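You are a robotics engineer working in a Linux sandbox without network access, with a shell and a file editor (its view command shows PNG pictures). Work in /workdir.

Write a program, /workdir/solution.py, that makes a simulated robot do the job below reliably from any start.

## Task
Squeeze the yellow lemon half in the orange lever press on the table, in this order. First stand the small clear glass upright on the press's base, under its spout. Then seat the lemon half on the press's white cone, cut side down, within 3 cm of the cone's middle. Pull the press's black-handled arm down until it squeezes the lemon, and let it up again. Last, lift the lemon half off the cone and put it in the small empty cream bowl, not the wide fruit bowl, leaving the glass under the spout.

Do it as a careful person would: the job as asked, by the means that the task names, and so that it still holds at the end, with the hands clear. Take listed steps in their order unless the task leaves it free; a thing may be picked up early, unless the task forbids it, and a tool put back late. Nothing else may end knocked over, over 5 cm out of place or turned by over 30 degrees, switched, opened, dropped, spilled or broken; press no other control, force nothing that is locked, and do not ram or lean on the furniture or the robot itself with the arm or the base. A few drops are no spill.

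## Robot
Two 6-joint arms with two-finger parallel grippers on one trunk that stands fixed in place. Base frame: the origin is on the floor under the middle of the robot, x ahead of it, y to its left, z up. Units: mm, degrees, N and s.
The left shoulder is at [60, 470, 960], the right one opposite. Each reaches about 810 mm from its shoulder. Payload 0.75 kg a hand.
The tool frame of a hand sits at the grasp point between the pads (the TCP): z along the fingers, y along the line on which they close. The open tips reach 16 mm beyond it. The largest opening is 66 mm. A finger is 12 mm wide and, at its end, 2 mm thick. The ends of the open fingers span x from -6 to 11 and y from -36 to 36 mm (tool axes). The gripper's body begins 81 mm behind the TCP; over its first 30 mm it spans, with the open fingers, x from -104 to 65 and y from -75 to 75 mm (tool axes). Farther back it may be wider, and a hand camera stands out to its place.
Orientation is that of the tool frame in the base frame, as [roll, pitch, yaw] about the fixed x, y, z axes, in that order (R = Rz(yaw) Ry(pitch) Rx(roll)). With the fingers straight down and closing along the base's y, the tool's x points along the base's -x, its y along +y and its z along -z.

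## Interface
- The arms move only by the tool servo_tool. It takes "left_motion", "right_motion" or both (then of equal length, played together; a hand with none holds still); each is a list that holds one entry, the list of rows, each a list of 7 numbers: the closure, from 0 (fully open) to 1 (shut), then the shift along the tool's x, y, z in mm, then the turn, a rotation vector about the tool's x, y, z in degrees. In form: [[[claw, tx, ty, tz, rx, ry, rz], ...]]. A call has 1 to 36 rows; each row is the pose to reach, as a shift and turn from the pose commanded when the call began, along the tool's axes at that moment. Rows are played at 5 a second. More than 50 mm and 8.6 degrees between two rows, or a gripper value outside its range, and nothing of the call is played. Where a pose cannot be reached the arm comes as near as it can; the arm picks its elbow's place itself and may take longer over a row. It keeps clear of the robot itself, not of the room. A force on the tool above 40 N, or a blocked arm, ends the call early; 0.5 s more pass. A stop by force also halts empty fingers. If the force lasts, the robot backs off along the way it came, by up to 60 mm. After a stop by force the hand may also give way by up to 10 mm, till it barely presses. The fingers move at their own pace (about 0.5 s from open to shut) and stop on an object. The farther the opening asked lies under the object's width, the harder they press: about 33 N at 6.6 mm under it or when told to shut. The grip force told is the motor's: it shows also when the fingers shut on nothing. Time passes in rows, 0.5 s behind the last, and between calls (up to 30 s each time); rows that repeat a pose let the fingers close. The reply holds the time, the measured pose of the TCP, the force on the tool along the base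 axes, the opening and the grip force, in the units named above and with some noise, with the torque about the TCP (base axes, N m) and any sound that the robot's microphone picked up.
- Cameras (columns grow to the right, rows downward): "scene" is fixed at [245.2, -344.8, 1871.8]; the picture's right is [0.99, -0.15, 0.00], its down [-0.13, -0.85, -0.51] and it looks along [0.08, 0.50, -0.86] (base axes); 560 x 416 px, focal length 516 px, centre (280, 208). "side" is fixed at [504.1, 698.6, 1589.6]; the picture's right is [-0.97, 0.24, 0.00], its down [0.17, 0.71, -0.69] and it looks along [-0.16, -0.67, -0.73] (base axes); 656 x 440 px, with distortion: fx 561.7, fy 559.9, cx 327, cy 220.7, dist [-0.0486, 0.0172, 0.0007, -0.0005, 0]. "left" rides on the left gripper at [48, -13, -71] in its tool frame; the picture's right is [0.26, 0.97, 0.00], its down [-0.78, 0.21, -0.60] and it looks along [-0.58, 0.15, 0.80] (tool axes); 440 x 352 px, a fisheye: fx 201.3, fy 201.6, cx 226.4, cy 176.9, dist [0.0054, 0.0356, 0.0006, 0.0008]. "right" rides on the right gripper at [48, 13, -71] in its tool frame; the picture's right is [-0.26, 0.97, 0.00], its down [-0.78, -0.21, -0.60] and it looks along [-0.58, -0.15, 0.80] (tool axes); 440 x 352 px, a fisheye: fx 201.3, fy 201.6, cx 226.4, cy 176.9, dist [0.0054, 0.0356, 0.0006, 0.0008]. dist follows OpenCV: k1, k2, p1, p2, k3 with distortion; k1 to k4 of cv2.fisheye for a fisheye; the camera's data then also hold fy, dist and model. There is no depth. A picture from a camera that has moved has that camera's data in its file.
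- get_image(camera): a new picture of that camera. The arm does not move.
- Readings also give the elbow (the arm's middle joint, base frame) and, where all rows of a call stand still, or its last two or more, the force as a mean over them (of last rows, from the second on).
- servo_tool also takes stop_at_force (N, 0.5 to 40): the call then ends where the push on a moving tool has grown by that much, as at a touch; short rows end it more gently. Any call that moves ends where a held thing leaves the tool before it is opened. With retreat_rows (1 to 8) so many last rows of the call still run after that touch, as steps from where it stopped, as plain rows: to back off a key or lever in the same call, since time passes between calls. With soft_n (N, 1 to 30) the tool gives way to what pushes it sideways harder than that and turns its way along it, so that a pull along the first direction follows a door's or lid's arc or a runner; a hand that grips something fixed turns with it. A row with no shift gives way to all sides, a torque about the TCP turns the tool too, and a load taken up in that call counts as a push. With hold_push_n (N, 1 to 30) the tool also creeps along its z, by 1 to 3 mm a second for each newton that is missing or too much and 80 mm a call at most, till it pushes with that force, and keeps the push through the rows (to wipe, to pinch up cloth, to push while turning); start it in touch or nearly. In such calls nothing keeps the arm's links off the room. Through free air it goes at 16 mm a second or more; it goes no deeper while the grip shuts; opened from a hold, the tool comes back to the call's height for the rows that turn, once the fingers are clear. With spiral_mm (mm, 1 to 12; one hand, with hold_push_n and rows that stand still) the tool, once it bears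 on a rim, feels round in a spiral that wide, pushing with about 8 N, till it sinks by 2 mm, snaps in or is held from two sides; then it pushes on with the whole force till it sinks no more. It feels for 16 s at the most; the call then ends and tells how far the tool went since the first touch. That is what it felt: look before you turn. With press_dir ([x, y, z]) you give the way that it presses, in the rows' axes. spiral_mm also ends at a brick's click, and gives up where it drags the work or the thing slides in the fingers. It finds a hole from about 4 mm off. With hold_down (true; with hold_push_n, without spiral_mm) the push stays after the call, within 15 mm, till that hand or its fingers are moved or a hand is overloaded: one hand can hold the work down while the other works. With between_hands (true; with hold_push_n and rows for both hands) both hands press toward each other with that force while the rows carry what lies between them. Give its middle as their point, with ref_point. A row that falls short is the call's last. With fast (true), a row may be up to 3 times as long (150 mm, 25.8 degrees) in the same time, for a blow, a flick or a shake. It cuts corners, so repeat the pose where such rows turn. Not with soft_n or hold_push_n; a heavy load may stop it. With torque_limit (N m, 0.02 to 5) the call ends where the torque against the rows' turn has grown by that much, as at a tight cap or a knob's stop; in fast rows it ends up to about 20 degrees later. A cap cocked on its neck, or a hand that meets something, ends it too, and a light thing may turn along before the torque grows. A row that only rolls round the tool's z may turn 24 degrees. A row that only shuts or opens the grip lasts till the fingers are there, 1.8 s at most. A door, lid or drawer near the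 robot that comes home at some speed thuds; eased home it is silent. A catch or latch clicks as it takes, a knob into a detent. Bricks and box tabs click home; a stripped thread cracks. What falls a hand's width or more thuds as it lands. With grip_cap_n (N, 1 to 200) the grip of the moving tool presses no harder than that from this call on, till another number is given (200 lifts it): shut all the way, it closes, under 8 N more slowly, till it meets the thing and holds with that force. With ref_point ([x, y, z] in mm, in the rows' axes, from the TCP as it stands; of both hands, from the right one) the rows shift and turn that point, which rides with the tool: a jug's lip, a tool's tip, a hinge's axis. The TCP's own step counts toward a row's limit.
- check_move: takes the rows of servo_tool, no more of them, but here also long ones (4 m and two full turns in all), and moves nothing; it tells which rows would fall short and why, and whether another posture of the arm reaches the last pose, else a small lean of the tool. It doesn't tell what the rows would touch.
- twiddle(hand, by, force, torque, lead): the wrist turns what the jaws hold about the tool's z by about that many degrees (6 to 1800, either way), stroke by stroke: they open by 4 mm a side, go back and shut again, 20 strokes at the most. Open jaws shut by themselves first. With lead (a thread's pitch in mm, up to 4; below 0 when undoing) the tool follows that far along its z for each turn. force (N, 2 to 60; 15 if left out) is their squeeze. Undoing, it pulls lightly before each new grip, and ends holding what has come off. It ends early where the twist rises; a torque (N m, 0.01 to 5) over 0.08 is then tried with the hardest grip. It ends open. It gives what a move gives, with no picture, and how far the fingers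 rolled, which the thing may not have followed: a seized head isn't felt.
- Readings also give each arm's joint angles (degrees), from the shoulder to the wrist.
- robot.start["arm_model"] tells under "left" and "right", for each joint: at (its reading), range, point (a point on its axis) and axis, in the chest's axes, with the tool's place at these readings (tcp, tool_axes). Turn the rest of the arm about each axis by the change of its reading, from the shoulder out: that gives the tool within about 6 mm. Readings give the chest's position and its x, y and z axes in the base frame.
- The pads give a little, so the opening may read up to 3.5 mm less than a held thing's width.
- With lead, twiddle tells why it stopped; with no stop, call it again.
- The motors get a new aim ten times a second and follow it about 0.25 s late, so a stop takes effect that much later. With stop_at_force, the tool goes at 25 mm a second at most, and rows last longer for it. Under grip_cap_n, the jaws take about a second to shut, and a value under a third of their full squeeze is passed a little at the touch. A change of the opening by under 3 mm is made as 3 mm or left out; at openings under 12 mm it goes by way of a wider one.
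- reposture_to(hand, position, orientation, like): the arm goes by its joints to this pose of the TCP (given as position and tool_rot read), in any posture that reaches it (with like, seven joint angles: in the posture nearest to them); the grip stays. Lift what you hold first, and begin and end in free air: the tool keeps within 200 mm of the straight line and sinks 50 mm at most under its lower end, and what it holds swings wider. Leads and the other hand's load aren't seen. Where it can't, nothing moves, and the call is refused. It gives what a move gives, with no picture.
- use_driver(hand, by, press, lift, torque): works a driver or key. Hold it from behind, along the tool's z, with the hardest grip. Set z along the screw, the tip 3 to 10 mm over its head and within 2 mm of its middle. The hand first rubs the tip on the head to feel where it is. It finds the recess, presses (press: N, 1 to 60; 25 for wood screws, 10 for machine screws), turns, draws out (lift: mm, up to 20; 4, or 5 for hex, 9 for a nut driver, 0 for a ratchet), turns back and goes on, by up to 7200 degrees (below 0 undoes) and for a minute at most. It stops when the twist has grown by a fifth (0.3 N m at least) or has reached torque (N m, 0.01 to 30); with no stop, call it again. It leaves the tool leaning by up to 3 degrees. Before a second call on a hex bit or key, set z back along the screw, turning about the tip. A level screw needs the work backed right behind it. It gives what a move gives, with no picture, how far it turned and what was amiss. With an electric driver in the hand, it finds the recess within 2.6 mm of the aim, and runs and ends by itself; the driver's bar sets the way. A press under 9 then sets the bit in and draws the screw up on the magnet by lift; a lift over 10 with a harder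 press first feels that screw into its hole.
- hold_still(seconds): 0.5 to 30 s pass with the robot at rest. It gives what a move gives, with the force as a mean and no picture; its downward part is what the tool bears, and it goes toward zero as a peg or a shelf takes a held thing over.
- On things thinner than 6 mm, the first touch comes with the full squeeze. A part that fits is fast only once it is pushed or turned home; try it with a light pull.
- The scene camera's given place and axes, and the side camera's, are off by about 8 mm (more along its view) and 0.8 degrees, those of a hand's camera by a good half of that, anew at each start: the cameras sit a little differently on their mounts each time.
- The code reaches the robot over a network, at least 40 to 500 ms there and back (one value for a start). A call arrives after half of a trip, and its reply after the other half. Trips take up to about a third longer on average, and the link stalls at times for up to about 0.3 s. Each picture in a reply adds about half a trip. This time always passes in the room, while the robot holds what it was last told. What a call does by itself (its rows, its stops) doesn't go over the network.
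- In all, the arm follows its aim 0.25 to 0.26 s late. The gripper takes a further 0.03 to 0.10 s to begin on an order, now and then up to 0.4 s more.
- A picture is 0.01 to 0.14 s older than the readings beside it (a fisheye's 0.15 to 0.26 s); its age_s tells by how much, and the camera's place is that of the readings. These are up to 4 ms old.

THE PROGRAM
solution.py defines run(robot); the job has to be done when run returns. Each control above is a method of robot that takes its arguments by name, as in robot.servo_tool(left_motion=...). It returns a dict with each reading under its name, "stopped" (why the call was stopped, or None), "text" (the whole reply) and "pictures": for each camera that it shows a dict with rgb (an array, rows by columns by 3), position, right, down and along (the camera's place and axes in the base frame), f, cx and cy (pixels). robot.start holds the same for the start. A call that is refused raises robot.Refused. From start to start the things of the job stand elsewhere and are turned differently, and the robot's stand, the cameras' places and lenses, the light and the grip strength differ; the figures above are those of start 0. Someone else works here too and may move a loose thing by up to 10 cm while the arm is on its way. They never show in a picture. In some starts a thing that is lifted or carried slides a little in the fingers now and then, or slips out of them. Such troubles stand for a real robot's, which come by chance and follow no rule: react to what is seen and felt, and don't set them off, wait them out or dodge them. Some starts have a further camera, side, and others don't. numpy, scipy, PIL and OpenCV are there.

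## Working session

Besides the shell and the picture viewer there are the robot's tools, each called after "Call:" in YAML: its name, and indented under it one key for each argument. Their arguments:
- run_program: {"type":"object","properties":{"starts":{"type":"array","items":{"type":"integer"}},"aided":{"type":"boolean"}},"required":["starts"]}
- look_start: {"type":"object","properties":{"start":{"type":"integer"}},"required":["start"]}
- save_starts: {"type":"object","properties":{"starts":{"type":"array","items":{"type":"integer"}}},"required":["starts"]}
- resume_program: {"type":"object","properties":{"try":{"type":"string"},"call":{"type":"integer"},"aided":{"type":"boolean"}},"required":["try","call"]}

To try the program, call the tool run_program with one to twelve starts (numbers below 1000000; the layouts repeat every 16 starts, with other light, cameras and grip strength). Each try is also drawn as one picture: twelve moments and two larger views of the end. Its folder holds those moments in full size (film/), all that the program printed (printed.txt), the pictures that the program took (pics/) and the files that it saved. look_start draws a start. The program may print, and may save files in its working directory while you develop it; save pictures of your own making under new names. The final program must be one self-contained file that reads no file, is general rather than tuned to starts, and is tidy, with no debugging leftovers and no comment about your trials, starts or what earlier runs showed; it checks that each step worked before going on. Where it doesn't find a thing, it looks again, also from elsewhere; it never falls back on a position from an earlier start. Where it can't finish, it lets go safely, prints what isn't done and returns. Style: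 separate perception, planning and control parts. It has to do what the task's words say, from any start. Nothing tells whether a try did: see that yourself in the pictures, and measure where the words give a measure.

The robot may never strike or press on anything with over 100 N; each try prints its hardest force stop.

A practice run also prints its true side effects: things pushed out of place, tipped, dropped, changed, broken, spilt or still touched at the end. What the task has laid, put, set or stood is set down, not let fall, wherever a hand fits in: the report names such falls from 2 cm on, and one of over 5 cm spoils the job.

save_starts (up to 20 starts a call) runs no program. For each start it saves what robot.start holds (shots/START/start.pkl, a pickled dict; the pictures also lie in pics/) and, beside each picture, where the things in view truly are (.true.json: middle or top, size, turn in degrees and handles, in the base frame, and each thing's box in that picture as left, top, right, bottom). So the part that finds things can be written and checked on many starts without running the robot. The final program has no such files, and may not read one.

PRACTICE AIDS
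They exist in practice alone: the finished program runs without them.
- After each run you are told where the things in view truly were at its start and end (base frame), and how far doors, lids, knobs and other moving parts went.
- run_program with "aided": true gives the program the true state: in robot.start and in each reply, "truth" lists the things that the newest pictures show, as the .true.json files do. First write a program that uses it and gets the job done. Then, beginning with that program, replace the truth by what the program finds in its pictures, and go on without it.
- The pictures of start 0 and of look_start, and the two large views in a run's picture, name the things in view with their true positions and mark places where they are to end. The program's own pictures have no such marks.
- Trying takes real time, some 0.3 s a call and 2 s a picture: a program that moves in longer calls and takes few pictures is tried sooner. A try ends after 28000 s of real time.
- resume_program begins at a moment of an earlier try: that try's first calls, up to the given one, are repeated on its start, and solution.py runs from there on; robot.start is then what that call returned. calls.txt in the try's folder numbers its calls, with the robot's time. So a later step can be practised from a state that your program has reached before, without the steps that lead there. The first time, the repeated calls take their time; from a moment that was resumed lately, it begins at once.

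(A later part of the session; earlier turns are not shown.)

```bash
cd /workdir; cat src/e_plan.py src/f_grasp.py
```

```text
# ======================================================================================
# Planning: the room that an arm has
# ======================================================================================

@dataclass
class Layout:
    """Where the things are believed to be; glass, lemon and bowl by the middle of their undersides."""
    press: Pose
    glass: Pose = None
    lemon: Pose = None
    bowl: Pose = None
    clutter: np.ndarray = field(default_factory=lambda: np.zeros((0, 2)))
    free_spots: list = field(default_factory=list)

    @property
    def stand(self):
        return Pose(self.press.outward(STAND))

    @property
    def cone(self):
        return Pose(self.press.outward(CONE_TOP * UP))

    def supported(self, place):
        """Place, upright on the plate or on the table under it."""
        x, y, _ = self.press.inward(place.position)
        on_plate = PLATE_FRONT < x < PLATE_BACK and abs(y) < PLATE_SIDE
        return Pose(np.r_[place.position[:2], TABLE_Z + on_plate * PLATE_TOP])

    @staticmethod
    def on_press(lemon):
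        return lemon.position[2] > TABLE_Z + 100

    def seated(self, lemon):
        return lemon is not None and lemon.distance(self.cone) < 8 and lemon.lean < 15

    def in_bowl(self, lemon):
        return lemon.distance(self.bowl) < 45

    def lever(self, lean):
        """The lever's frame at a lean from the vertical: origin at the pivot, z along the lever, y along the hinge."""
        return self.press.then(Pose(PIVOT, turn([0, -lean, 0])))


def box_distance(points, low, high):
    beyond = np.maximum(np.subtract(low, points), np.subtract(points, high))
    return np.linalg.norm(np.maximum(beyond, 0), axis=-1) + np.minimum(beyond.max(-1), 0)


def section(points):
    """Radius and height of points about the z axis."""
    return np.stack([np.hypot(points[..., 0], points[..., 1]), points[..., 2]], -1)


def drum_distance(points, radius, low, high):
    return box_distance(section(points), [-radius, low], [radius, high])


def rod_distance(points, start, end, radius):
    along = end - start
    share = np.clip((points - start) @ along / (along @ along), 0, 1)
    return np.linalg.norm(points - start - share[..., None] * along, axis=-1) - radius


def bowl_distance(points):
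    return np.min([rod_distance(section(points), start, end, 2.5) for start, end in zip(BOWL_WALL, BOWL_WALL[1:])], 0)


def cone_distance(points):
    radius, height = np.moveaxis(section(points), -1, 0)
    return np.maximum(0.83 * (height - CONE_TOP) + 0.55 * (radius - 3), radius - DISC_RADIUS)


class Room:
    """Distances to the things of a layout, except those that a move is meant to touch."""

    PLATFORM = [-400.0, -900.0, 785.0], [185.0, 900.0, 835.0]
    LOW_CLUTTER, TALL_CLUTTER = 42.0, 80.0
    GLASS_SPARE = 8.0       # the glass is hard to see and easy to tip

    def __init__(self, layout, ignore=(), wary=False):
        self.layout, self.ignore = layout, ignore
        self.clutter_height = self.TALL_CLUTTER if wary else self.LOW_CLUTTER
        self.clutter = cKDTree(layout.clutter) if len(layout.clutter) else None

    def distances(self, points, platform_shift=0.0):
        layout = self.layout
        local, lever = layout.press.inward(points), layout.lever(LEVER_REST).inward(points)
        parts = {
            "table": lambda: points[..., 2] - TABLE_Z,
            "platform": lambda: box_distance(points - platform_shift, *self.PLATFORM),
            "plate": lambda: box_distance(local, [PLATE_FRONT, -PLATE_SIDE, 0], [PLATE_BACK, PLATE_SIDE, PLATE_TOP]),
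            "body": lambda: drum_distance(local, 61, 0, FUNNEL_FLOOR),
            "funnel": lambda: box_distance(section(local), [62, FUNNEL_FLOOR], [FUNNEL_RADIUS, FUNNEL_TOP]),
            "cone": lambda: np.maximum(cone_distance(local), FUNNEL_FLOOR - local[..., 2]),
            "spout": lambda: rod_distance(local, SPOUT_ROOT, SPOUT_TIP, 7.5),
            "post": lambda: rod_distance(local, PIVOT * [1, 0, 0], PIVOT, 18),
            "lever": lambda: np.minimum(rod_distance(lever, 0 * UP, LEVER_LENGTH * UP, 11),
                                        box_distance(lever, [-26, -24, 58], [0, 24, 108]))}
        if layout.glass is not None:
            parts["glass"] = lambda: drum_distance(layout.glass.inward(points), GLASS_RIM + self.GLASS_SPARE,
                                                   0, GLASS_HEIGHT + self.GLASS_SPARE)
        if layout.lemon is not None:
            parts["lemon"] = lambda: drum_distance(layout.lemon.inward(points), LEMON_RADIUS, 0, LEMON_HEIGHT)
        if layout.bowl is not None:
            parts["bowl"] = lambda: bowl_distance(layout.bowl.inward(points))
        return np.min([distance() for name, distance in parts.items() if name not in self.ignore], 0)

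    def clutter_distances(self, points):
        above = points[..., 2] - TABLE_Z - self.clutter_height
        distances, low = np.full(above.shape, np.inf), above < 20
        if self.clutter is not None:
            distances[low] = np.maximum(self.clutter.query(points[low][:, :2])[0] - 5, above[low])
        return distances


def box_points(low, high, step):
    """Points on the faces of a box."""
    axes = [np.linspace(a, b, int(np.ceil((b - a) / step)) + 1) for a, b in zip(low, high)]
    points = np.array(list(itertools.product(*axes)))
    return points[np.any((points == low) | (points == high), 1)]


GRIPPER_BODY = np.r_[box_points([-50, -75, -111], [30, 75, -81], 30), box_points([30, -35, -105], [65, 35, -70], 35),
                     box_points([-112, -25, -135], [-50, 25, -93], 22)]


def hand_points(opening):
    """Points on the wedge-shaped fingers and the gripper's body, in the tool's frame."""
    back, across, out, side = (grid.ravel() for grid in np.meshgrid(
        [0.0, 10, 20, 31, 42, 54, 66, 80], [0, 1], [0, 0.5, 1], [-1, 1]))
    x = np.where(across, 7 + 0.17 * back, -4 - 0.13 * back)
    y = side * (opening / 2 + out * np.minimum(2 + 0.62 * back, 40))
    return np.r_[np.c_[x, y, TIP_REACH - back], GRIPPER_BODY]


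def tool_axes(azimuth, tilt):
    """Fingers that lean by tilt from straight down toward azimuth, and close along a level line."""
    return turn([0, 0, azimuth]) @ turn([0, -tilt, 0]) @ OVERTURN


def straight_way(poses, step=22.0, swing=5.0):
    """Poses at short steps along the straight lines through the given ones."""
    way = [poses[0]]
    for start, end in zip(poses, poses[1:]):
        count, nudge = int(start.steps_to(end, step, swing)) + 1, start.nudge_to(end)
        way += [start.nudged(nudge * (k + 1) / count) for k in range(count)]
    return way


class Reach:
    """Judges and finds ways for one arm; all poses are true ones."""

    ENOUGH_MARGIN = 14.0

    def __init__(self, eye):
        self.eye, self.kinematics, self.joints, self.pose = eye, eye.kinematics, eye.joints, eye.pose

    def clearances(self, path, room, points):
        """The distances of the arm from the room and from its clutter, at each of a path of postures."""
        shift, spots, links = self.eye.nudge[:3], [], []
        for joints in path:
            pose = self.pose(joints)
            wrist = pose.outward(-self.kinematics.hand * UP)
            spots.append(pose.outward(points))
            links.append(np.r_[np.linspace(pose.outward(-135 * UP), wrist, 3),
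                               np.linspace(wrist, self.kinematics.elbow(joints) + shift, 8)])
        spots = np.array(spots)
        return (np.minimum(room.distances(spots, shift).min(1), room.distances(np.array(links), shift).min(1) - 37),
                room.clutter_distances(spots).min(1))

    def merit(self, poses, room, points, enough_clearance=22.0):
        """How well the arm can follow straight lines through poses, from 0 to 1; below 0 it cannot."""
        if self.kinematics.margin([self.joints(pose) for pose in poses[:1]]) < 0:
            return -1.0
        path = [self.joints(pose) for pose in straight_way(poses, 30.0, 12.0)]
        margin = min(self.kinematics.margin(path) / self.ENOUGH_MARGIN, 1.0)
        if margin < 0:
            return -1.0
        clearance, clutter = np.min(self.clearances(path, room, points), 1)
        if clearance < 0:
            return -1.0
        return (min(clearance / enough_clearance, 1.0) ** 0.6 * margin ** 0.3
                * np.interp(clutter, [-12, 12], [0.25, 1.0]))

    def joint_way(self, postures):
        """Postures at short steps along the lines in joint space through the given ones."""
        way = [postures[0]]
        for start, end in zip(postures, postures[1:]):
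            count = int(np.max(np.abs(end - start) / [3.0, 3.0, 4.0, 8.0, 5.0, 8.0])) + 1
            way += list(np.linspace(start, end, count + 1)[1:])
        return way

    def _stopovers(self, pose):
        """Postures above pose and drawn back from it, where a way may turn."""
        inward = unit((self.kinematics.shoulder - pose.position) * [1, 1, 0])
        shifts = [rise * UP + back * way for rise, back, way in (
            (70, 0, inward), (0, 90, inward), (60, 70, -heading(0)), (150, 60, inward), (200, 170, inward))]
        postures = [self.joints(pose.shifted(shift)) for shift in shifts]
        return [joints for joints in postures if self.kinematics.margin(joints) > 0]

    def free_way(self, start, goal, room, points):
        """The shortest way of postures from start to goal that keeps clear of the room, or None.

        It may be cramped only near an end that is cramped itself.
        """
        routes = [[start] + leave + arrive + [self.joints(goal)]
                  for leave in [[]] + [[joints] for joints in self._stopovers(self.pose(start))]
                  for arrive in [[]] + [[joints] for joints in self._stopovers(goal)]]
        best = -np.inf, None
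        for way in sorted(map(self.joint_way, routes), key=len):
            solid, clutter = self.clearances(way, room, points)
            clearances, places = np.minimum(solid, clutter + 25), np.array([self.pose(q).position for q in way])
            wanted = np.min([min(0.8 * clearances[end], clearances[end] - 2)
                             + 0.15 * np.linalg.norm(places - places[end], axis=1) for end in (0, -1)], 0)
            spare = np.min(clearances - np.minimum(wanted, 30))
            if spare >= 0:
                return way
            if spare > best[0] and np.all(clearances > np.minimum(wanted - 4, 10)):
                best = spare, way
        return best[1]


# ======================================================================================
# Planning: how to take hold of each thing and where to let it go
# ======================================================================================

PINCH_OPENING = 30.0
DEEP_GRIP = 53.0        # a narrower grip holds the lemon too high on its dome
SEAT_TILTS, ANY_TILTS = (52, 48, 56, 44), (40, 52, 28, 16, 4, 64, 76, -8)
FLIP_TILTS = (76, 70, 64, 58, 52, 40, 28, 16, 4, -8, -20)
AZIMUTHS = np.arange(-130.0, 131.0, 10.0)
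LEMON_POINTS = np.concatenate([LEMON_RADIUS * np.cos(angle) * heading_ring(16) + LEMON_HEIGHT * np.sin(angle) * UP
                               for angle in (0.0, 0.5, 1.0)])


@dataclass
class Plan:
    """A way of true poses that ends in a grip or a release, and its merit; none is possible below 0."""
    merit: float = -1.0
    grasp: "Grasp" = None
    azimuth: float = 0.0
    way: list = None


def best_plan(plans):
    return max(plans, key=lambda plan: plan.merit, default=Plan())


def forward_of(tool):
    """The level direction in which the fingers lean."""
    return unit(np.cross(tool.axes[:, 1], UP))


def backed(tool, back, rise=0.0):
    return tool.shifted(rise * UP - back * forward_of(tool))


@dataclass
class Grasp:
    """The tool's pose relative to the middle of a thing's underside, for the azimuth 0."""
    tool: Pose

    @staticmethod
    def holding(held):
        """The grasp in which a thing lies at the pose held in the tool's frame."""
        tool = held.inverse()
        return Grasp(Pose(np.zeros(3), turn(-azimuth_of(forward_of(tool)) * UP)).then(tool))

    @property
    def tilt(self):
        return np.degrees(np.arctan2(self.tool.axes[0, 2], -self.tool.axes[2, 2]))

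    @property
    def from_below(self):
        return abs(self.tilt) > 90

    def at(self, place, azimuth):
        return place.then(Pose(np.zeros(3), turn(azimuth * UP))).then(self.tool)


def overlook_pose(reach, target, swing=0.0):
    """From where the hand's camera has a wide view around a place on the table."""
    offset = (target - reach.kinematics.shoulder) * [1, 1, 0]
    distance, azimuth = np.linalg.norm(offset), azimuth_of(offset) + swing
    back = max(230.0, distance - 400)
    return Pose(target * [1, 1, 0] + (TABLE_Z + 290) * UP - back * heading(azimuth),
                tool_axes(azimuth, np.degrees(np.arctan2(back + 65, 255)) - 34))


def rim_grasp(tilt, side):
    """A pinch on the glass's wall, with the pads leaning as the wall does."""
    lean = np.degrees(np.arctan2(GLASS_RIM - GLASS_FOOT, GLASS_HEIGHT))
    position = np.array([-4 * np.sin(np.radians(tilt)), side * (GLASS_RIM - 1), GLASS_HEIGHT - 8])
    return Grasp(Pose(position, turn([-side * lean, 0, 0]) @ tool_axes(0, tilt)))


def glass_points(grasp):
    ring = heading_ring(12)
    return grasp.tool.inward(np.concatenate([(GLASS_FOOT + 1 + share * (GLASS_RIM - GLASS_FOOT)) * ring
                                             + share * GLASS_HEIGHT * UP for share in (0, 0.5, 1)]))


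def glass_pick_way(grasp, place, azimuth):
    """From where the hand looks at the glass, by a place right above the rim, to the pinch."""
    pinch = grasp.at(place, azimuth)
    rise = 45 if place.position[2] < TABLE_Z + 5 else 26
    return [backed(pinch, 70, rise + 35), backed(pinch, 12, rise), pinch]


def glass_carry_way(grasp, layout, goal, start, azimuth, lift):
    """From start low over the table to goal, and last down onto it; under the spout it comes in from the front."""
    height = TABLE_Z + lift - goal.position[2]
    lifted = start.shifted((TABLE_Z + lift + grasp.tool.position[2] - start.position[2]) * UP)
    entry = goal.shifted(-42 * layout.press.axes[:, 0] * (goal.position[2] > TABLE_Z + 5))
    return [lifted] + [grasp.at(place.shifted(rise * UP), azimuth)
                       for place, rise in ((entry, height), (entry, 15), (goal, 15), (goal, 0))]


def plan_glass_carry(reach, layout, goal, grasp, start):
    room = Room(layout, ("glass", "table", "plate"))
    points = np.r_[hand_points(4.0), glass_points(grasp)]
    first, best = azimuth_of(forward_of(start)), Plan()
    for azimuth in sorted(AZIMUTHS[np.abs(AZIMUTHS - first) < 75], key=lambda azimuth: abs(azimuth - first)):
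        standing = grasp.at(goal, azimuth)
        leaving = reach.merit([standing, standing.drawn_back(60)], room, hand_points(16.0))
        for lift in (33.0, 54.0):
            liking = (1 - abs(azimuth - first) / 900) * (1 - (lift - 33) / 150)
            if leaving > 0 and leaving * liking > best.merit:
                way = glass_carry_way(grasp, layout, goal, start, azimuth, lift)
                merit = min(leaving, reach.merit(way, room, points)) * liking
                best = best_plan([best, Plan(merit, grasp, azimuth, way)])
    return best


def plan_glass_pick(reach, layout, goal):
    """How to take the glass so that it can be stood at goal."""
    room, points, best = Room(layout, ("glass",)), hand_points(PINCH_OPENING), Plan()
    for tilt, side in itertools.product((38, 46, 30, 22), (-1, 1)):
        grasp = rim_grasp(tilt, side)
        ways = {azimuth: glass_pick_way(grasp, layout.glass, azimuth) for azimuth in AZIMUTHS}
        picks = [Plan(reach.merit(way, room, points), grasp, azimuth, way) for azimuth, way in ways.items()]
        for pick in sorted(picks, key=lambda plan: -plan.merit)[:6]:
            if pick.merit > max(best.merit, 0):
                pick.merit = min(pick.merit, plan_glass_carry(reach, layout, goal, grasp, pick.way[-1]).merit)
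                best = best_plan([best, pick])
    return best


def dome_grasp(tilt, gap):
    """A grip across the lemon's widest part, with the fingertips gap above its cut face."""
    axes = tool_axes(0, tilt)
    lowest_corner = min((axes @ [x, 0.0, TIP_REACH] for x in (-4.0, 7.0)), key=lambda corner: corner[2])
    return Grasp(Pose(np.array([3.0 * np.sin(np.radians(tilt)) / 0.79, 0.0, gap]) - lowest_corner, axes))


def face_grasp(tilt):
    """A grip across the cut edge of a lemon that lies on its dome."""
    axes = tool_axes(0, tilt - 180)
    return Grasp(Pose((RIND_EDGE + 2) * UP - axes @ [1.5, 0.0, 3.0], axes))


def lemon_pick_way(grasp, place, azimuth):
    grip = grasp.at(place, azimuth)
    if place.overturned:
        return [backed(grip, 75, 70), backed(grip, 36, 10), grip]
    if Layout.on_press(place):
        over = backed(grip, 0, max(10.0, 17 - grasp.tool.outward(TIP_REACH * UP)[2]))
        return [backed(over, 70, 35), backed(over, 10, 12), over, grip]
    return [backed(grip, 55, 85), backed(grip, 22, 32), grip]


def plan_lemon_pick(reach, layout, tilts, rate_grasp):
    """How to take the lemon, with one of the tilts to its own axis; rate_grasp(grasp) rates what comes after."""
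    on_press, overturned = layout.on_press(layout.lemon), layout.lemon.overturned
    room = Room(layout, ("lemon", "cone") if overturned else ("lemon", "cone", "table"), wary=overturned)
    points, best = hand_points(FULL_OPENING), Plan()
    gap = -4.0 if layout.seated(layout.lemon) else 3.5 if on_press else 1.5
    for tilt in (tilt for tilt in tilts if on_press or overturned or tilt <= 56):
        grasp, picks = face_grasp(tilt) if overturned else dome_grasp(tilt, gap), []
        for azimuth in np.arange(-135.0, 136.0, 5.0):
            way = lemon_pick_way(grasp, layout.lemon, azimuth)
            slant = abs(way[-1].axes[2, 1])
            if slant < 0.3:
                merit = reach.merit(way, room, points, 9.0 if on_press or overturned else 22.0) * (1 - slant)
                picks.append(Plan(merit, grasp, azimuth, way))
        pick = best_plan(picks)
        if pick.merit > max(best.merit, 0):
            pick.merit = min(pick.merit, rate_grasp(grasp))
            best = best_plan([best, pick])
    return best


def plan_lemon_seat(reach, layout, grasp):
    room, points = Room(layout, ("lemon", "cone", "funnel", "body")), hand_points(FULL_OPENING)
    seats = {azimuth: grasp.at(layout.cone, azimuth) for azimuth in AZIMUTHS}
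    ways = {azimuth: [backed(seat, 75, 40), backed(seat, 8, 16), seat] for azimuth, seat in seats.items()}
    straight = azimuth_of(layout.cone.position - reach.kinematics.shoulder)
    return best_plan(Plan(reach.merit(way, room, points) * (1 - abs(azimuth - straight) / 400), grasp, azimuth, way)
                     for azimuth, way in ways.items())


def lowest_release(grasp, tilt, in_bowl):
    """The tool at a tilt, as low as it can hold the lemon over a place, and how far the lemon then still sinks."""
    leaning = turn([0, grasp.tilt - tilt, 0])
    lemon = Pose(LEMON_MIDDLE - leaning @ LEMON_MIDDLE, leaning)
    tool = lemon.then(grasp.tool)
    solids = (lemon.outward(LEMON_POINTS), 0.5), (tool.outward(hand_points(FULL_OPENING)), 3.0)
    distance = bowl_distance if in_bowl else lambda points: points[:, 2]
    height = 70.0
    while all(distance(points + (height - 1) * UP).min() >= spare for points, spare in solids):
        height -= 1
    return Grasp(tool.shifted(height * UP)), height - in_bowl * (BOWL_FLOOR + 1)


def plan_lemon_lay(reach, layout, goal, grasp):
    """How to lay the lemon down at goal, which is the bowl or a spot on the table.

    An overturned lemon is swung as far upright as the hand can go, which stands it on its edge.
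    """
    room = Room(layout, ("lemon", "table", "bowl") if goal is layout.bowl else ("lemon", "table"), grasp.from_below)
    points, plans = hand_points(FULL_OPENING), []
    for tilt in (-42.0, -34.0, -20.0, 0.0) if grasp.from_below else np.arange(0.0, 56.0, 5.0):
        (release, drop), lean = lowest_release(grasp, tilt, goal is layout.bowl), abs(grasp.tilt - tilt)
        if grasp.from_below:
            plans.append((np.interp(lean, [70, 86, 98, 180], [1.0, 0.75, 0.5, 0.4]), release))
        elif lean <= 42 and drop <= 30:
            plans.append((np.interp(drop, [0, 18, 22, 30], [1.0, 0.85, 0.4, 0.1]), release))
    best, straight = Plan(), azimuth_of(goal.position - reach.kinematics.shoulder)
    for (liking, release), swing in itertools.product(sorted(plans, key=lambda plan: -plan[0]), range(0, 91, 15)):
        for azimuth in {straight - swing, straight + swing}:
            if liking * (1 - swing / 600) > best.merit:
                way = lemon_lay_way(release, goal, azimuth)
                merit = reach.merit(way, room, points) * liking * (1 - swing / 600)
                best = best_plan([best, Plan(merit, release, azimuth, way)])
    return best


def lemon_lay_way(release, goal, azimuth):
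    """It begins to one side of the goal, where the lemon does not hide it from the camera."""
    down = release.at(goal, azimuth)
    return [backed(down, 45, 125).shifted(95 * heading(azimuth - 90)), backed(down, 0, 65), down]


def handle_grip(swing, slant, flip):
    """The tool's pose on the handle in the lever's frame; it comes from the side, swung to the front and slanted up."""
    along = turn(swing * UP) @ turn([slant, 0, 0]) @ [0.0, -1.0, 0.0]
    closing = flip * unit(np.cross(UP, along))
    return Pose(HANDLE_AT * UP + 6 * along, np.c_[np.cross(closing, along), closing, along])


def plan_lever(reach, layout):
    """The grip on the handle with which the arm can follow the whole stroke."""
    room, points, plans = Room(layout, ("lever",)), hand_points(FULL_OPENING), []
    for option in itertools.product(np.arange(0, 61, 10), np.arange(0, 51, 10), (-1, 1)):
        grip = handle_grip(*option)
        stroke = [layout.lever(lean).then(grip) for lean in np.linspace(LEVER_REST, 92.0, 7)]
        way = [stroke[0].drawn_back(65), stroke[0]]
        plans.append(Plan(reach.merit(way + stroke[1:], room, points), Grasp(grip), way=way))
    return best_plan(plans)


def spots_by_liking(layout):
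    """Free spots on the table, the nearest to the plate's front corner first."""
    room, corner = Room(layout, ("table", "lemon")), Pose(layout.press.outward([PLATE_FRONT - 40, -PLATE_SIDE - 30, 0]))
    spots = [spot for spot in layout.free_spots if room.distances(spot.position[None] + 15 * UP)[0] > 55]
    return sorted(spots, key=corner.distance)


def spot_for_lemon(reach, layout):
    """A free spot from which the arm can well take the lemon to seat it, and if need be first turn it over."""
    best = 0.0, None
    for spot in spots_by_liking(layout)[:40]:
        merit = plan_lemon_pick(reach, replace(layout, lemon=spot), SEAT_TILTS[1:2], lambda _: 1.0).merit
        if layout.lemon.overturned and merit > best[0]:
            merit = min(merit, plan_lemon_lay(reach, layout, spot, face_grasp(66)).merit)
        best = max(best, (merit, spot), key=lambda entry: entry[0])
        if merit > 0.75:
            break
    return best[1]
```

```bash
cd /workdir; cat src/g_arm.py; sed -n 1,230p src/h_job.py
```

```text
# ======================================================================================
# Control: one arm
# ======================================================================================

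class Trouble(Exception):
    """A step did not come off."""


class Arm:
    """Moves a soft arm through true poses.

    Friction makes each joint stop short of its aim, on the side that it came from, so the aim leads
    the joint by half its play in its sense of motion.  The shoulder also sags, and its play grows,
    as the hand reaches out.  trims takes up what remains, for either sense of each joint.
    """

    HALF_PLAY = np.array([0.17, 0.40, 0.42, 0.15, 0.22, 0.15])
    SHOULDER = np.array([0.0, 1.0, 0.0, 0.0, 0.0, 0.0])
    EASE_FROM = np.array([0.3, 0.8, -0.6, 0.5, -0.6, 0.5])
    EASE_RELAX = np.array([0.6, 0.0, 0.6, 0.0, 0.0, 0.0])

    def __init__(self, robot, side):
        self.robot, self.side = robot, side
        self.kinematics = Kinematics(robot.start["arm_model"][side], np.array(robot.start["chest position"], float))
        self._take(robot.start)
        self.eye = HandEye(self.kinematics, self.read, robot.start["pictures"][side])
        self.reach = Reach(self.eye)
        self.home, self.aim = self.read, self.read
        self.sense, self.trims, self.turning_points = np.zeros(6), np.zeros((2, 6)), self.joints
        self.closure, self.gripping = 0.0, False
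        self.eased_to, self.eases = None, 0
        self.lemon = None       # the pose of the lemon in the tool's frame while the hand holds it

    def _take(self, reply):
        axes = Rotation.from_euler("xyz", reply[self.side + "_tool_rot"], degrees=True).as_matrix()
        self.read = Pose(np.array(reply[self.side + "_position"], float), axes)
        self.joints = self.kinematics.joints(self.read)
        self.opening = float(reply[self.side + "_grip_width"])
        self.force = np.array(reply[self.side + "_wrist_force"], float)

    @property
    def pose(self):
        return self.eye.pose(self.joints)

    def _aim_for(self, joints):
        change = joints - self.turning_points
        moving = (change * self.sense > 0) | (np.abs(change) > 0.04)
        self.sense = np.where(moving, np.sign(change), self.sense)
        self.turning_points = np.where(moving, joints, self.turning_points)
        return self.kinematics.pose(joints + self._lead(joints, self.sense))

    def _radius(self, joints):
        return np.linalg.norm((self.kinematics.pose(joints).position - self.kinematics.shoulder)[:2])

    def _play_of(self, joints):
        return self.HALF_PLAY + 0.0015 * self._radius(joints) * self.SHOULDER

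    def _lead(self, joints, sense):
        """How far the aim has to lie from joints; a sense of 0 gives the middle of the play."""
        sag = (0.0031 * self._radius(joints) - 0.4) * self.SHOULDER
        return sag + sense * self._play_of(joints) + (self.trims[0] * (1 - sense) + self.trims[1] * (1 + sense)) / 2

    def _send(self, aims, **options):
        """Sends the aims in as few calls as their limits allow."""
        aims, self.eased_to = straight_way([self.aim] + aims, 45.0, 7.0)[1:], None
        while aims:
            rows, back = [], self.aim.inverse()
            while aims and len(rows) < 36 and (not rows or np.linalg.norm(rows[-1][4:]) < 100):
                last = aims.pop(0)
                step = back.then(last)
                rows.append(np.r_[self.closure, step.position, turn_vector(step.axes)].tolist())
            reply = self.robot.servo_tool(**{self.side + "_motion": [rows]}, **options)
            self._take(reply)
            self.aim = last
            if reply["stopped"]:
                self.aim, self.sense = self.read, np.zeros(6)
                raise Trouble(f"the {self.side} arm was stopped: {reply['stopped']}")

    def follow(self, path, touching=False, **options):
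        """Goes through a path of postures.  With touching, falling short is not taken for sag."""
        if self.kinematics.margin(path[-1]) < -8:
            raise Trouble("a pose is out of reach")
        self.turning_points, self.eases = self.joints, 0
        aims = [self._aim_for(joints) for joints in path]
        self._send(aims + aims[-1:], **options)
        if not touching:
            self._learn(path[-1])

    def move(self, *poses, step=20.0, **options):
        """Goes along straight lines."""
        self.follow([self.reach.joints(pose) for pose in straight_way([self.pose, *poses], step)[1:]], **options)

    def _room_and_points(self, layout):
        if self.lemon is None:
            return Room(layout), hand_points(self.opening)
        return Room(layout, ("lemon",)), np.r_[hand_points(self.opening), self.lemon.outward(LEMON_POINTS)]

    def can_move(self, goal, layout):
        return self.reach.merit([self.pose, goal], *self._room_and_points(layout)) > 0.5

    def travel(self, goal, layout):
        """Goes to goal by some way that is free."""
        way = self.reach.free_way(self.joints, goal, *self._room_and_points(layout))
        if way is None:
            raise Trouble("there is no free way")
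        self.follow(way[1:])

    def ease_to(self, pose):
        """A short, exact move.  Every joint comes in from the same side each time, so that its friction repeats."""
        goal, sense = self.reach.joints(pose), -np.sign(self.EASE_FROM)
        start = goal + self.EASE_FROM
        ramp = [joints + self._lead(joints, sense) for joints in np.linspace(start, goal, 4)]
        rest = ramp[-1] - self.EASE_RELAX * sense * self._play_of(goal)
        aims = [start + self._lead(start, -sense)] * 3 + ramp + [ramp[-1]] * 2 + [rest]
        self._send([self.kinematics.pose(aim) for aim in aims])
        self.sense, self.eased_to, self.eases = sense, goal, self.eases + 1

    def nod(self, rise):
        """Raises or lowers the hand by the shoulder alone, while friction holds all other joints where they are."""
        aim, goal = self.kinematics.joints(self.aim), self.joints.copy()
        self.sense[1] = np.sign(rise)
        aims = []
        for share in np.linspace(0, 1, 3 + int(abs(rise) / 3))[1:]:
            goal[1] = self.joints[1] + share * np.degrees(rise / self._radius(self.joints))
            aim[1] = goal[1] + self._lead(goal, self.sense)[1]
            aims.append(self.kinematics.pose(aim))
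        self._send(aims + aims[-1:])

    def relax(self):
        """Takes the aim back to where the arm is, so that it does not spring on when a touch ends."""
        self.sense = np.zeros(6)
        self._send([self.kinematics.pose(self.joints + self._lead(self.joints, self.sense))])

    def _learn(self, goal, gain=1.0):
        shares = np.array([np.interp(self.sense, [-1, 0, 1], weights) for weights in ([0.8, 0, 0.3], [0.3, 0, 0.8])])
        self.trims = np.clip(self.trims + gain * shares * (goal - self.joints), -2.0, 2.0)

    def open_to(self, opening):
        self.closure = float(np.clip(1 - opening / FULL_OPENING, 0, 1))
        self.lemon, self.gripping = None, False
        self._send([self.aim] * 3)

    def grip(self, force):
        self.closure, self.gripping = 1.0, True
        self._send([self.aim] * 6, grip_cap_n=force)

    def look(self, layout):
        picture = self.robot.get_image(camera=self.side)["pictures"][self.side]
        lemon = self.lemon or (layout.lemon and self.pose.inverse().then(layout.lemon))
        view = HandView(self.eye, picture, self.opening, layout.press, lemon)
        self.read, self.joints = view.read, view.joints
        if self.eased_to is not None:
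            self._learn(self.eased_to, max(1 / self.eases, 0.25))
        self.eased_to = None
        return view


# ======================================================================================
# Control: finding things and handling them
# ======================================================================================

class Lost(Trouble):
    """A thing is not where it was believed to be."""

    def __init__(self, name):
        super().__init__(f"the {name} is not where it was")
        self.name = name


class Lookout:
    """Keeps the layout up to date, and looks again from elsewhere for what is missing."""

    def __init__(self, robot, arms):
        self.robot, self.arms = robot, arms
        self.layout = None
        self.misses = []        # (name, place) where a hand looked in vain
        self.confirmed = set()  # the things that a hand has seen from near by

    def _fixed_surveys(self):
        for name in ("scene", "side"):
            if name in self.robot.start["pictures"]:
                yield Survey(Camera(self.robot.get_image(camera=name)["pictures"][name]))

    def _surveys_from_home(self):
        for arm, azimuth in zip(self.arms, (-45, 45)):
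            arm.move(Pose(arm.home.position, tool_axes(azimuth, 10)))
            yield Survey(Camera(self.robot.get_image(camera=arm.side)["pictures"][arm.side]))

    def find_press(self):
        for survey in itertools.chain(self._fixed_surveys(), self._surveys_from_home()):
            press = survey.press()
            if press is not None:
                places = {name: next(iter(survey.candidates(name)), None) for name in HandView.SHAPES}
                self.layout = Layout(press, **places)
                self._note_table(survey, np.zeros(3))
                return
        raise Trouble("the press was not found")

    def _note_table(self, survey, shift):
        clutter = survey.clutter() + shift
        sight = clutter[:, None] + np.arange(0, 560, 14.0)[:, None] * unit(survey.camera.pose.position - clutter)[:, None]
        unknown = Room(self.layout, ("table", "platform")).distances(sight).min(1) > 14
        self.layout.clutter = clutter[unknown, :2]
        self.layout.free_spots = [spot.shifted(shift) for spot in survey.free_spots()]

    def park(self, arm):
        if arm.read.distance(arm.home) > 30:
            arm.travel(arm.eye.pose(arm.kinematics.joints(arm.home)), self.layout)

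    def make_room(self, arm):
        for other in self.arms:
            if other is not arm:
                self.park(other)

    def _views(self, arm, place):
        """Wide views around a place by one hand's camera, each from somewhere else."""
        self.make_room(arm)
        for swing in (0, -25, 25):
            pose = overlook_pose(arm.reach, place.position, swing)
            if arm.kinematics.margin(arm.reach.joints(pose)) > 0:
                arm.travel(pose, self.layout)
                yield arm.look(self.layout)

    def overlook(self, arm):
        """Shows the press to a hand, which ties its readings to the world."""
        for view in self._views(arm, self.layout.press):
            if view.sees_press:
                return view
        raise Lost("press")

    def _surveys(self, around):
        """Ever new views of the table, each with the shift from its own frame to the world."""
        layout, holders = self.layout, [arm for arm in self.arms if arm.lemon is not None]
        for arm in self.arms:
            if arm not in holders:
                self.park(arm)
        for survey in self._fixed_surveys():
            press = survey.press()
            agrees = press is not None and press.distance(layout.press) < 55
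            yield survey, layout.press.position - press.position if agrees else np.zeros(3)
        for arm in holders or sorted(self.arms, key=lambda arm: abs(arm.home.position[1] - around.position[1])):
            if arm.eye.fixed_at is None:
                self.overlook(arm)
            for view in self._views(arm, around):
                yield Survey(view.camera), np.zeros(3)

    def _find_press_again(self):
        for arm in self.arms:
            self.park(arm)
        for survey in self._fixed_surveys():
            press = survey.press()
            if press is not None:
                self.layout.press = press
                for arm in self.arms:
                    arm.eye.forget()
                return
        raise Trouble("the press was not found")

    def _find_on_press(self, name):
        """The glass on the plate, or the lemon on the cone or in the funnel; None if it is not there."""
        layout = self.layout
        for view in self._views(self.arms[0], layout.press if name == "lemon" else layout.stand):
            found = view.lemon_on_press() if name == "lemon" else view.locate(name, layout.stand, 18.0, strict=True)
            if view.sees_press and (found is not None or name == "lemon"):
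                return found
        return None

    def find_again(self, name):
        """Searches for a thing anew; places where a hand has already looked for it in vain come last."""
        layout, doubtful, widest = self.layout, [], None
        last = getattr(layout, name)
        if name == "press":
            self._find_press_again()
            return
        if name == "lemon":
            layout.lemon = None
        if name == "lemon" or name == "glass" and last is not None and last.distance(layout.stand) < 120:
            found = self._find_on_press(name)
            if found is not None:
                setattr(layout, name, found)
                return
        for survey, shift in self._surveys(last or layout.stand):
            widest = widest or (survey, shift)
            for place in (candidate.shifted(shift) for candidate in survey.candidates(name)):
                if name == "lemon" or name not in self.confirmed or place.distance(last) < 160:
                    misses = sum(missed == name and place.distance(spot) < 25 for missed, spot in self.misses)
                    doubtful.append((misses, len(doubtful), place))
                    if not misses:
                        setattr(layout, name, layout.supported(place))
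                        self._note_table(*widest)
                        return
        if not doubtful:
            raise Trouble(f"the {name} was not found")
        setattr(layout, name, layout.supported(min(doubtful)[2]))

    def see(self, arm, name):
        """Finds a thing with a hand's camera from near by, if need be with a second look from higher up."""
        layout, place, here = self.layout, getattr(self.layout, name), arm.pose

        def look():
            view = arm.look(layout)
            if name == "lemon" and layout.on_press(place):
                return view.lemon_on_press()
            return view.search(name, layout.supported(place))
        seen, higher = look(), backed(here, 25, 45)
        if seen is None and arm.can_move(higher, layout):
            arm.move(higher)
            seen = look()
            arm.move(here)
        if seen is None:
            self.misses.append((name, place))
            raise Lost(name)
        setattr(layout, name, seen)
        self.confirmed.add(name)
        return seen

    def confirm(self, arm, name):
        """Looks once more from close up; tells whether the thing is still where it was seen."""
        layout, view = self.layout, arm.look(self.layout)
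        place = getattr(layout, name)
        if name == "lemon" and (layout.on_press(place) or place.overturned):
            seen = view.lemon_pose([place], 2.5, 0.5 if place.overturned else 3.0)
        else:
            seen = view.locate(name, place, 4.0)
        if seen is None or seen.distance(place) > 10:
            return False
        setattr(layout, name, seen)
        return True


class Handling:
    """Takes hold of the glass, the lemon and the lever, and lets go of them."""

    def __init__(self, lookout):
        self.lookout, self.layout = lookout, lookout.layout

    def _come_near(self, arm, name, planner, way_of):
        """Goes to the last stop before a thing, unless it is moved meanwhile; gives the plan from there on."""
        self.lookout.make_room(arm)
        if arm.eye.fixed_at is None:
            self.lookout.overlook(arm)
        plan, planned_for = planner(), getattr(self.layout, name)
        if plan.merit < 0:
            raise Trouble(f"the {arm.side} hand cannot get at the {name}")
        arm.travel(plan.way[0], self.layout)
        seen = self.lookout.see(arm, name)
        if seen.distance(planned_for) < 24 and abs(seen.lean - planned_for.lean) < 10:
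            way = way_of(plan.grasp, seen, plan.azimuth)
            if name == "glass":
                arm.open_to(PINCH_OPENING)
            arm.move(way[1], step=14)
            if self._still_there(arm, name, way):
                return replace(plan, way=way_of(plan.grasp, getattr(self.layout, name), plan.azimuth))
        raise Trouble(f"the {name} lies otherwise than planned")

    def _still_there(self, arm, name, way):
        """At the second pose of a way, whether the thing has stayed; in doubt the hand steps back to look."""
        place = getattr(self.layout, name)
        if self.lookout.confirm(arm, name):
            return True
        arm.move(way[0], step=14)
        if self.lookout.see(arm, name).distance(place) > 5:
            return False
        arm.move(way[1], step=14)
        return True

    def carry_glass(self, arm, goal):
        layout = self.layout
        pick = self._come_near(arm, "glass", lambda: plan_glass_pick(arm.reach, layout, goal), glass_pick_way)
        carry = plan_glass_carry(arm.reach, layout, goal, pick.grasp, pick.way[-1])
        if carry.merit < 0:
            raise Trouble("the glass cannot be carried from where it stands")
        try:
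            arm.move(pick.way[-1], step=9, touching=True)
            arm.grip(25)
            self._feel_glass(arm)
            for pose, step in zip(carry.way, (8, 12, 8, 8)):
                if arm.pose.distance(pose) > 3:
                    arm.move(pose, step=step)
                    self._feel_glass(arm)
                    arm.look(layout)
        finally:
            self._stand_glass(arm, pick.grasp)
        arm.move(backed(arm.pose, 40, 25))
        self.lookout.see(arm, "glass")

    @staticmethod
```

```bash
cd /workdir; sed -n 231,600p src/h_job.py
```

```text
    def _feel_glass(arm):
        if not 1.5 < arm.opening < 14:
            raise Lost("glass")

    def _stand_glass(self, arm, grasp):
        """Stands the glass on what is under it, and draws the hand out."""
        glass = arm.pose.then(grasp.tool.inverse())
        if arm.gripping:
            self.layout.glass = self.layout.supported(glass)
            if arm.opening > 1.5:
                arm.move(arm.pose.shifted((self.layout.glass.position[2] - glass.position[2] - 1) * UP),
                         step=3, touching=True)
                arm.relax()
            arm.open_to(17)
        arm.move(arm.pose.drawn_back(60), step=10)
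        arm.open_to(FULL_OPENING)

    def take_lemon(self, arm, planner):
        layout = self.layout
        plan = self._come_near(arm, "lemon", planner, lemon_pick_way)
        if layout.on_press(layout.lemon):
            self._straddle_lemon(arm, plan)
        else:
            arm.move(plan.way[-1], step=7, touching=True)
        arm.grip(20)
        if 40 < arm.opening < DEEP_GRIP and not (layout.on_press(layout.lemon) or layout.lemon.overturned):
            arm.open_to(FULL_OPENING)
            arm.nod(-5)
            arm.grip(20)
        if not 46 < arm.opening < 63:
            arm.open_to(FULL_OPENING)
            arm.move(*plan.way[-2::-1], step=12)
            raise Lost("lemon")
        arm.lemon = arm.pose.inverse().then(layout.lemon)
        arm.move(backed(arm.pose, 0, 14), backed(arm.pose, 10, 30), step=7)
        self.check_lemon(arm)

    def _straddle_lemon(self, arm, plan):
        """Brings the fingers down on both sides of the lemon on the press, where a brush would topple it."""
        for _ in range(5):
            arm.ease_to(lemon_pick_way(plan.grasp, self.layout.lemon, plan.azimuth)[-2])
            if not self.lookout.confirm(arm, "lemon"):
                raise Lost("lemon")
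            miss = plan.grasp.at(self.layout.lemon, plan.azimuth).position - arm.pose.position
            if abs(miss @ arm.pose.axes[:, 1]) < 0.9 and abs(miss @ forward_of(arm.pose)) < 2.5:
                break
        arm.nod(miss[2])

    def check_lemon(self, arm):
        """Makes sure that the hand still holds the lemon, and sees how it lies in the fingers."""
        if arm.opening < 40:
            raise Lost("lemon")
        view = arm.look(self.layout)
        seen = view.lemon_pose([view.tool.then(arm.lemon)]) or view.lemon_pose([view.tool.then(arm.lemon)], 7.0, 15.0)
        if seen is not None:
            arm.lemon = view.tool.inverse().then(seen)
        return view, seen

    def seat_lemon(self, arm):
        """Sets the held lemon on the cone and lets go."""
        plan = plan_lemon_seat(arm.reach, self.layout, Grasp.holding(arm.lemon))
        if plan.merit < 0:
            raise Trouble("the lemon cannot be seated as it is held")
        arm.travel(plan.way[0], self.layout)
        if not self.check_lemon(arm)[0].sees_press:
            self.lookout.overlook(arm)
            arm.travel(plan.way[0], self.layout)
        arm.move(self._level_over(arm, self.layout.cone.position + 14 * UP), step=12)
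        self._balance_lemon(arm)
        arm.relax()
        arm.open_to(FULL_OPENING)
        self.layout.lemon = self.layout.cone
        arm.nod(16)
        arm.move(backed(arm.pose, 70, 30), step=12)

    @staticmethod
    def _level_over(arm, place):
        """The tool's pose that holds the lemon level with its cut face at place."""
        lemon = arm.pose.then(arm.lemon)
        return Pose(place, turn_onto(lemon.axes[:, 2]).T @ lemon.axes).then(arm.lemon.inverse())

    def _balance_lemon(self, arm):
        """The cone's top is a few millimetres wide, so the lemon has to touch it level and right over its middle."""
        touching = False
        for attempt in range(22):
            view, lemon = self.check_lemon(arm)
            cone = view.cone_top()
            if lemon is None or cone is None:
                arm.ease_to(self._level_over(arm, self.layout.cone.position + 8 * UP))
                touching = False
                continue
            miss = np.linalg.norm((lemon.outward(LEMON_MIDDLE) - cone)[:2])
            gap = (lemon.position - cone) @ lemon.axes[:, 2]
            slack = 1 + attempt / 20 + 0.5 * touching
            if miss > 0.6 * slack or lemon.lean > 1.2 * slack or gap > 7:
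                arm.ease_to(self._level_over(arm, cone + 3 * UP))
                touching = False
            elif touching and gap < 1.2:
                return
            else:
                arm.nod(-max(gap, 0) - 0.8)
                touching = True
        raise Trouble("the lemon could not be centred on the cone")

    def lay_lemon(self, arm, spot=None):
        """Lays the held lemon on a spot of the table or, without one, in the bowl."""
        layout = self.layout
        for _ in range(4):
            goal = spot or layout.bowl
            plan = plan_lemon_lay(arm.reach, layout, goal, Grasp.holding(arm.lemon))
            if plan.merit < 0:
                raise Trouble("the lemon cannot be laid down as it is held")
            arm.travel(plan.way[0], layout)
            held, _ = arm.lemon, self.check_lemon(arm)
            if spot is None and self.lookout.see(arm, "bowl").distance(goal) > 24 or held.distance(arm.lemon) > 4:
                continue
            way = lemon_lay_way(plan.grasp, spot or layout.bowl, plan.azimuth)
            arm.move(way[1], step=14)
            if spot is not None or self._still_there(arm, "bowl", way):
                break
        else:
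            raise Lost("bowl")
        way = lemon_lay_way(plan.grasp, spot or layout.bowl, plan.azimuth)
        arm.move(way[2], step=7, touching=True)
        if Grasp.holding(arm.lemon).from_below:
            arm.grip(4)         # loosely held and dragged on its edge, it tips onto its cut face
            arm.move(backed(way[2], 0, -5), backed(way[2], -32, -15), step=3, touching=True)
        arm.relax()
        layout.lemon = spot or layout.bowl.shifted(BOWL_FLOOR * UP)
        arm.open_to(FULL_OPENING)
        arm.move(way[1], way[0], step=12)

    def pull_lever(self, arm):
        """Squeezes the seated lemon, and tells whether the lever came to bear on it."""
        layout = self.layout
        self.lookout.make_room(arm)
        plan = plan_lever(arm.reach, layout)
        if plan.merit < 0:
            raise Trouble("the lever is out of reach")
        arm.travel(plan.way[0], layout)
        if not layout.seated(self.lookout.see(arm, "lemon")):
            return False
        try:
            arm.move(plan.way[1], step=12)
            arm.look(layout)
            arm.grip(15)
            if not 10 < arm.opening < 30:
                raise Trouble("the hand missed the handle")
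            return self._stroke(arm, layout.lever(LEVER_REST).inverse().then(arm.pose))
        finally:
            arm.open_to(FULL_OPENING)
            arm.move(arm.pose.drawn_back(65), step=14)

    def _stroke(self, arm, grip):
        """Pulls until the lever stays behind its aim.  The pull is kept short: under it the lemon creeps off the cone."""
        def lean():
            x, _, z = self.layout.lever(0).inward(arm.pose.then(grip.inverse()).outward(HANDLE_AT * UP))
            return np.degrees(np.arctan2(-x, z))

        def swing(start, end, step):
            leans = np.linspace(start, end, int(abs(end - start) / step) + 2)[1:]
            arm.follow([arm.reach.joints(self.layout.lever(value).then(grip)) for value in leans], touching=True)
        aim = LEVER_ON_LEMON - 7
        try:
            swing(LEVER_REST, aim, 4.0)
            free_lag = np.clip(aim - lean(), -1, 2)
            while aim - lean() < free_lag + 2.6 and aim < LEVER_ON_LEMON + 14:
                swing(aim, aim + 2, 1.5)
                aim += 2
            return abs(lean() - LEVER_ON_LEMON) < 8
        finally:
            reached = max(lean(), LEVER_REST + 7)
            swing(reached, reached - 7, 1.2)
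            swing(reached - 7, LEVER_REST - 0.5, 4.0)


# ======================================================================================
# Control: the job
# ======================================================================================

class Job:
    """Each step tries once and tells whether it is done; persist repeats it."""

    TRIES = 12
    GOOD_ENOUGH = 0.4
    UNDER_SPOUT = 22.0      # how far the glass's middle may lie from under the spout

    def __init__(self, robot):
        self.robot = robot
        self.left, self.right = self.arms = Arm(robot, "left"), Arm(robot, "right")
        self.lookout = Lookout(robot, self.arms)
        self.layout = self.handling = None
        self.lemon_spot = None      # where the lemon was last laid to be taken better

    def look_around(self):
        if self.layout is None:
            self.lookout.find_press()
            self.layout, self.handling = self.lookout.layout, Handling(self.lookout)
        view = self.lookout.overlook(self.left)
        for name in HandView.SHAPES:
            place = getattr(self.layout, name)
            if place is None:
                raise Lost(name)
            setattr(self.layout, name, view.locate(name, place, 10.0) or place)
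        return True

    def stand_glass(self):
        layout = self.layout
        self.handling.carry_glass(*self._route_for_glass())
        return layout.glass.distance(layout.stand) < self.UNDER_SPOUT - 4

    def _route_for_glass(self):
        """Which arm takes the glass, and whether straight to the spout or first to where the left one gets at it."""
        layout, routes = self.layout, []
        stopovers = (spot for spot in spots_by_liking(layout)[:12:2]
                     if plan_glass_pick(self.left.reach, replace(layout, glass=spot), layout.stand).merit > 0.5)
        for goal in itertools.chain([layout.stand], itertools.islice(stopovers, 2)):
            for arm in self.arms:
                routes.append((plan_glass_pick(arm.reach, layout, goal).merit, -len(routes), arm, goal))
                if routes[-1][0] > self.GOOD_ENOUGH:
                    return arm, goal
        return max(routes)[2:]

    def keep_glass_under_spout(self):
        self.lookout.find_again("glass")
        if self.layout.glass.distance(self.layout.stand) > self.UNDER_SPOUT:
            self.persist(self.stand_glass)
        return True

    def seat_lemon(self):
        layout, arm = self.layout, self.left

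        def planner():
            return plan_lemon_pick(arm.reach, layout, SEAT_TILTS,
                                   lambda grasp: plan_lemon_seat(arm.reach, layout, grasp).merit)
        shifted = self.lemon_spot is not None and layout.lemon.distance(self.lemon_spot) < 25
        choosy = not (shifted or layout.on_press(layout.lemon))
        if self._lemon_lies_upright() and planner().merit > (0.5 if choosy else 0.15):
            self.handling.take_lemon(arm, planner)
        if arm.lemon is None or arm.opening < DEEP_GRIP - 3 or not 35 < Grasp.holding(arm.lemon).tilt < 65:
            self._shift_lemon()
            return False
        self.handling.seat_lemon(arm)
        return layout.seated(self.lookout.see(arm, "lemon"))

    def _lemon_lies_upright(self):
        return not (any(arm.lemon for arm in self.arms) or self.layout.lemon.overturned)

    def _shift_lemon(self):
        """Lays the lemon, cut side down, on a free spot from where the left hand can take it well."""
        spot = self.lemon_spot = spot_for_lemon(self.left.reach, self.layout)
        if spot is None:
            raise Trouble("there is no free spot for the lemon")
        arm = next((arm for arm in self.arms if arm.lemon is not None), None)
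        if arm is None:
            arm = max(self.arms, key=lambda arm: min(self._planner_for_laying(arm, spot)().merit, 0.6))
            self.handling.take_lemon(arm, self._planner_for_laying(arm, spot))
        self.handling.lay_lemon(arm, spot)
        self.lookout.see(arm, "lemon")

    def _planner_for_laying(self, arm, spot=None):
        layout = self.layout
        tilts = FLIP_TILTS if layout.lemon.overturned else ANY_TILTS
        return lambda: plan_lemon_pick(arm.reach, layout, tilts, lambda grasp: plan_lemon_lay(
            arm.reach, layout, spot or layout.bowl, grasp).merit)

    def squeeze_lemon(self):
        if not self.layout.seated(self.layout.lemon):
            self.persist(self.seat_lemon)
        self.keep_glass_under_spout()
        squeezed = self.handling.pull_lever(self.left)
        self.layout.lemon = self.left.look(self.layout).lemon_on_press() or self.layout.lemon
        return squeezed

    def bowl_lemon(self):
        layout, arm = self.layout, self.left
        if arm.lemon is None:
            if layout.in_bowl(layout.lemon):
                return True
            if not self._lemon_lies_upright() or self._planner_for_laying(arm)().merit < 0.15:
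                self._shift_lemon()
                return False
            self.handling.take_lemon(arm, self._planner_for_laying(arm))
        self.handling.lay_lemon(arm)
        lemons = Survey(arm.look(layout).camera).lemons(BOWL_FLOOR)
        if not any(map(layout.in_bowl, lemons)):
            self.lookout.find_again("lemon")
        return layout.in_bowl(layout.lemon)

    def persist(self, step):
        """Repeats a step until it is done, and searches for whatever gets lost meanwhile."""
        lost, reason = None, "it did not come off"
        for _ in range(self.TRIES):
            try:
                if lost is not None:
                    self.lookout.find_again(lost)
                    lost = None
                if step():
                    return
            except (Trouble, self.robot.Refused) as trouble:
                reason = str(trouble)
                print(f"{step.__name__}: {reason}")
                lost = self._recover() or getattr(trouble, "name", lost)
        raise Trouble(reason)

    def _recover(self):
        """Frees the hands after a trouble; tells if the lemon has slipped out of one."""
        lost = None
        for arm in self.arms:
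            if arm.lemon is not None:
                arm.grip(20)
                if arm.opening < 40:
                    arm.lemon, lost = None, "lemon"
            if arm.lemon is None and arm.closure > 0:
                arm.open_to(FULL_OPENING)
        return lost

    def finish(self):
        """Lays down whatever is still held, and takes both hands clear."""
        for arm in self.arms:
            if arm.lemon is not None:
                self.handling.lay_lemon(arm, next(iter(spots_by_liking(self.layout)), None))
            self.lookout.park(arm)


def run(robot):
    job = Job(robot)
    steps = [("find the things", job.look_around),
             ("stand the glass under the spout", job.stand_glass),
             ("seat the lemon half on the cone", job.seat_lemon),
             ("squeeze the lemon half", job.squeeze_lemon),
             ("put the lemon half in the small bowl", job.bowl_lemon),
             ("leave the glass under the spout", job.keep_glass_under_spout)]
    try:
        while steps:
            job.persist(steps[0][1])
            steps.pop(0)
    except (Trouble, robot.Refused) as trouble:
        print(f"Not done: {'; '.join(name for name, _ in steps)} ({trouble}).")
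    try:
        if job.layout is not None:
            job.finish()
    except (Trouble, robot.Refused) as trouble:
        print(f"Not done: taking the hands clear ({trouble}).")
```

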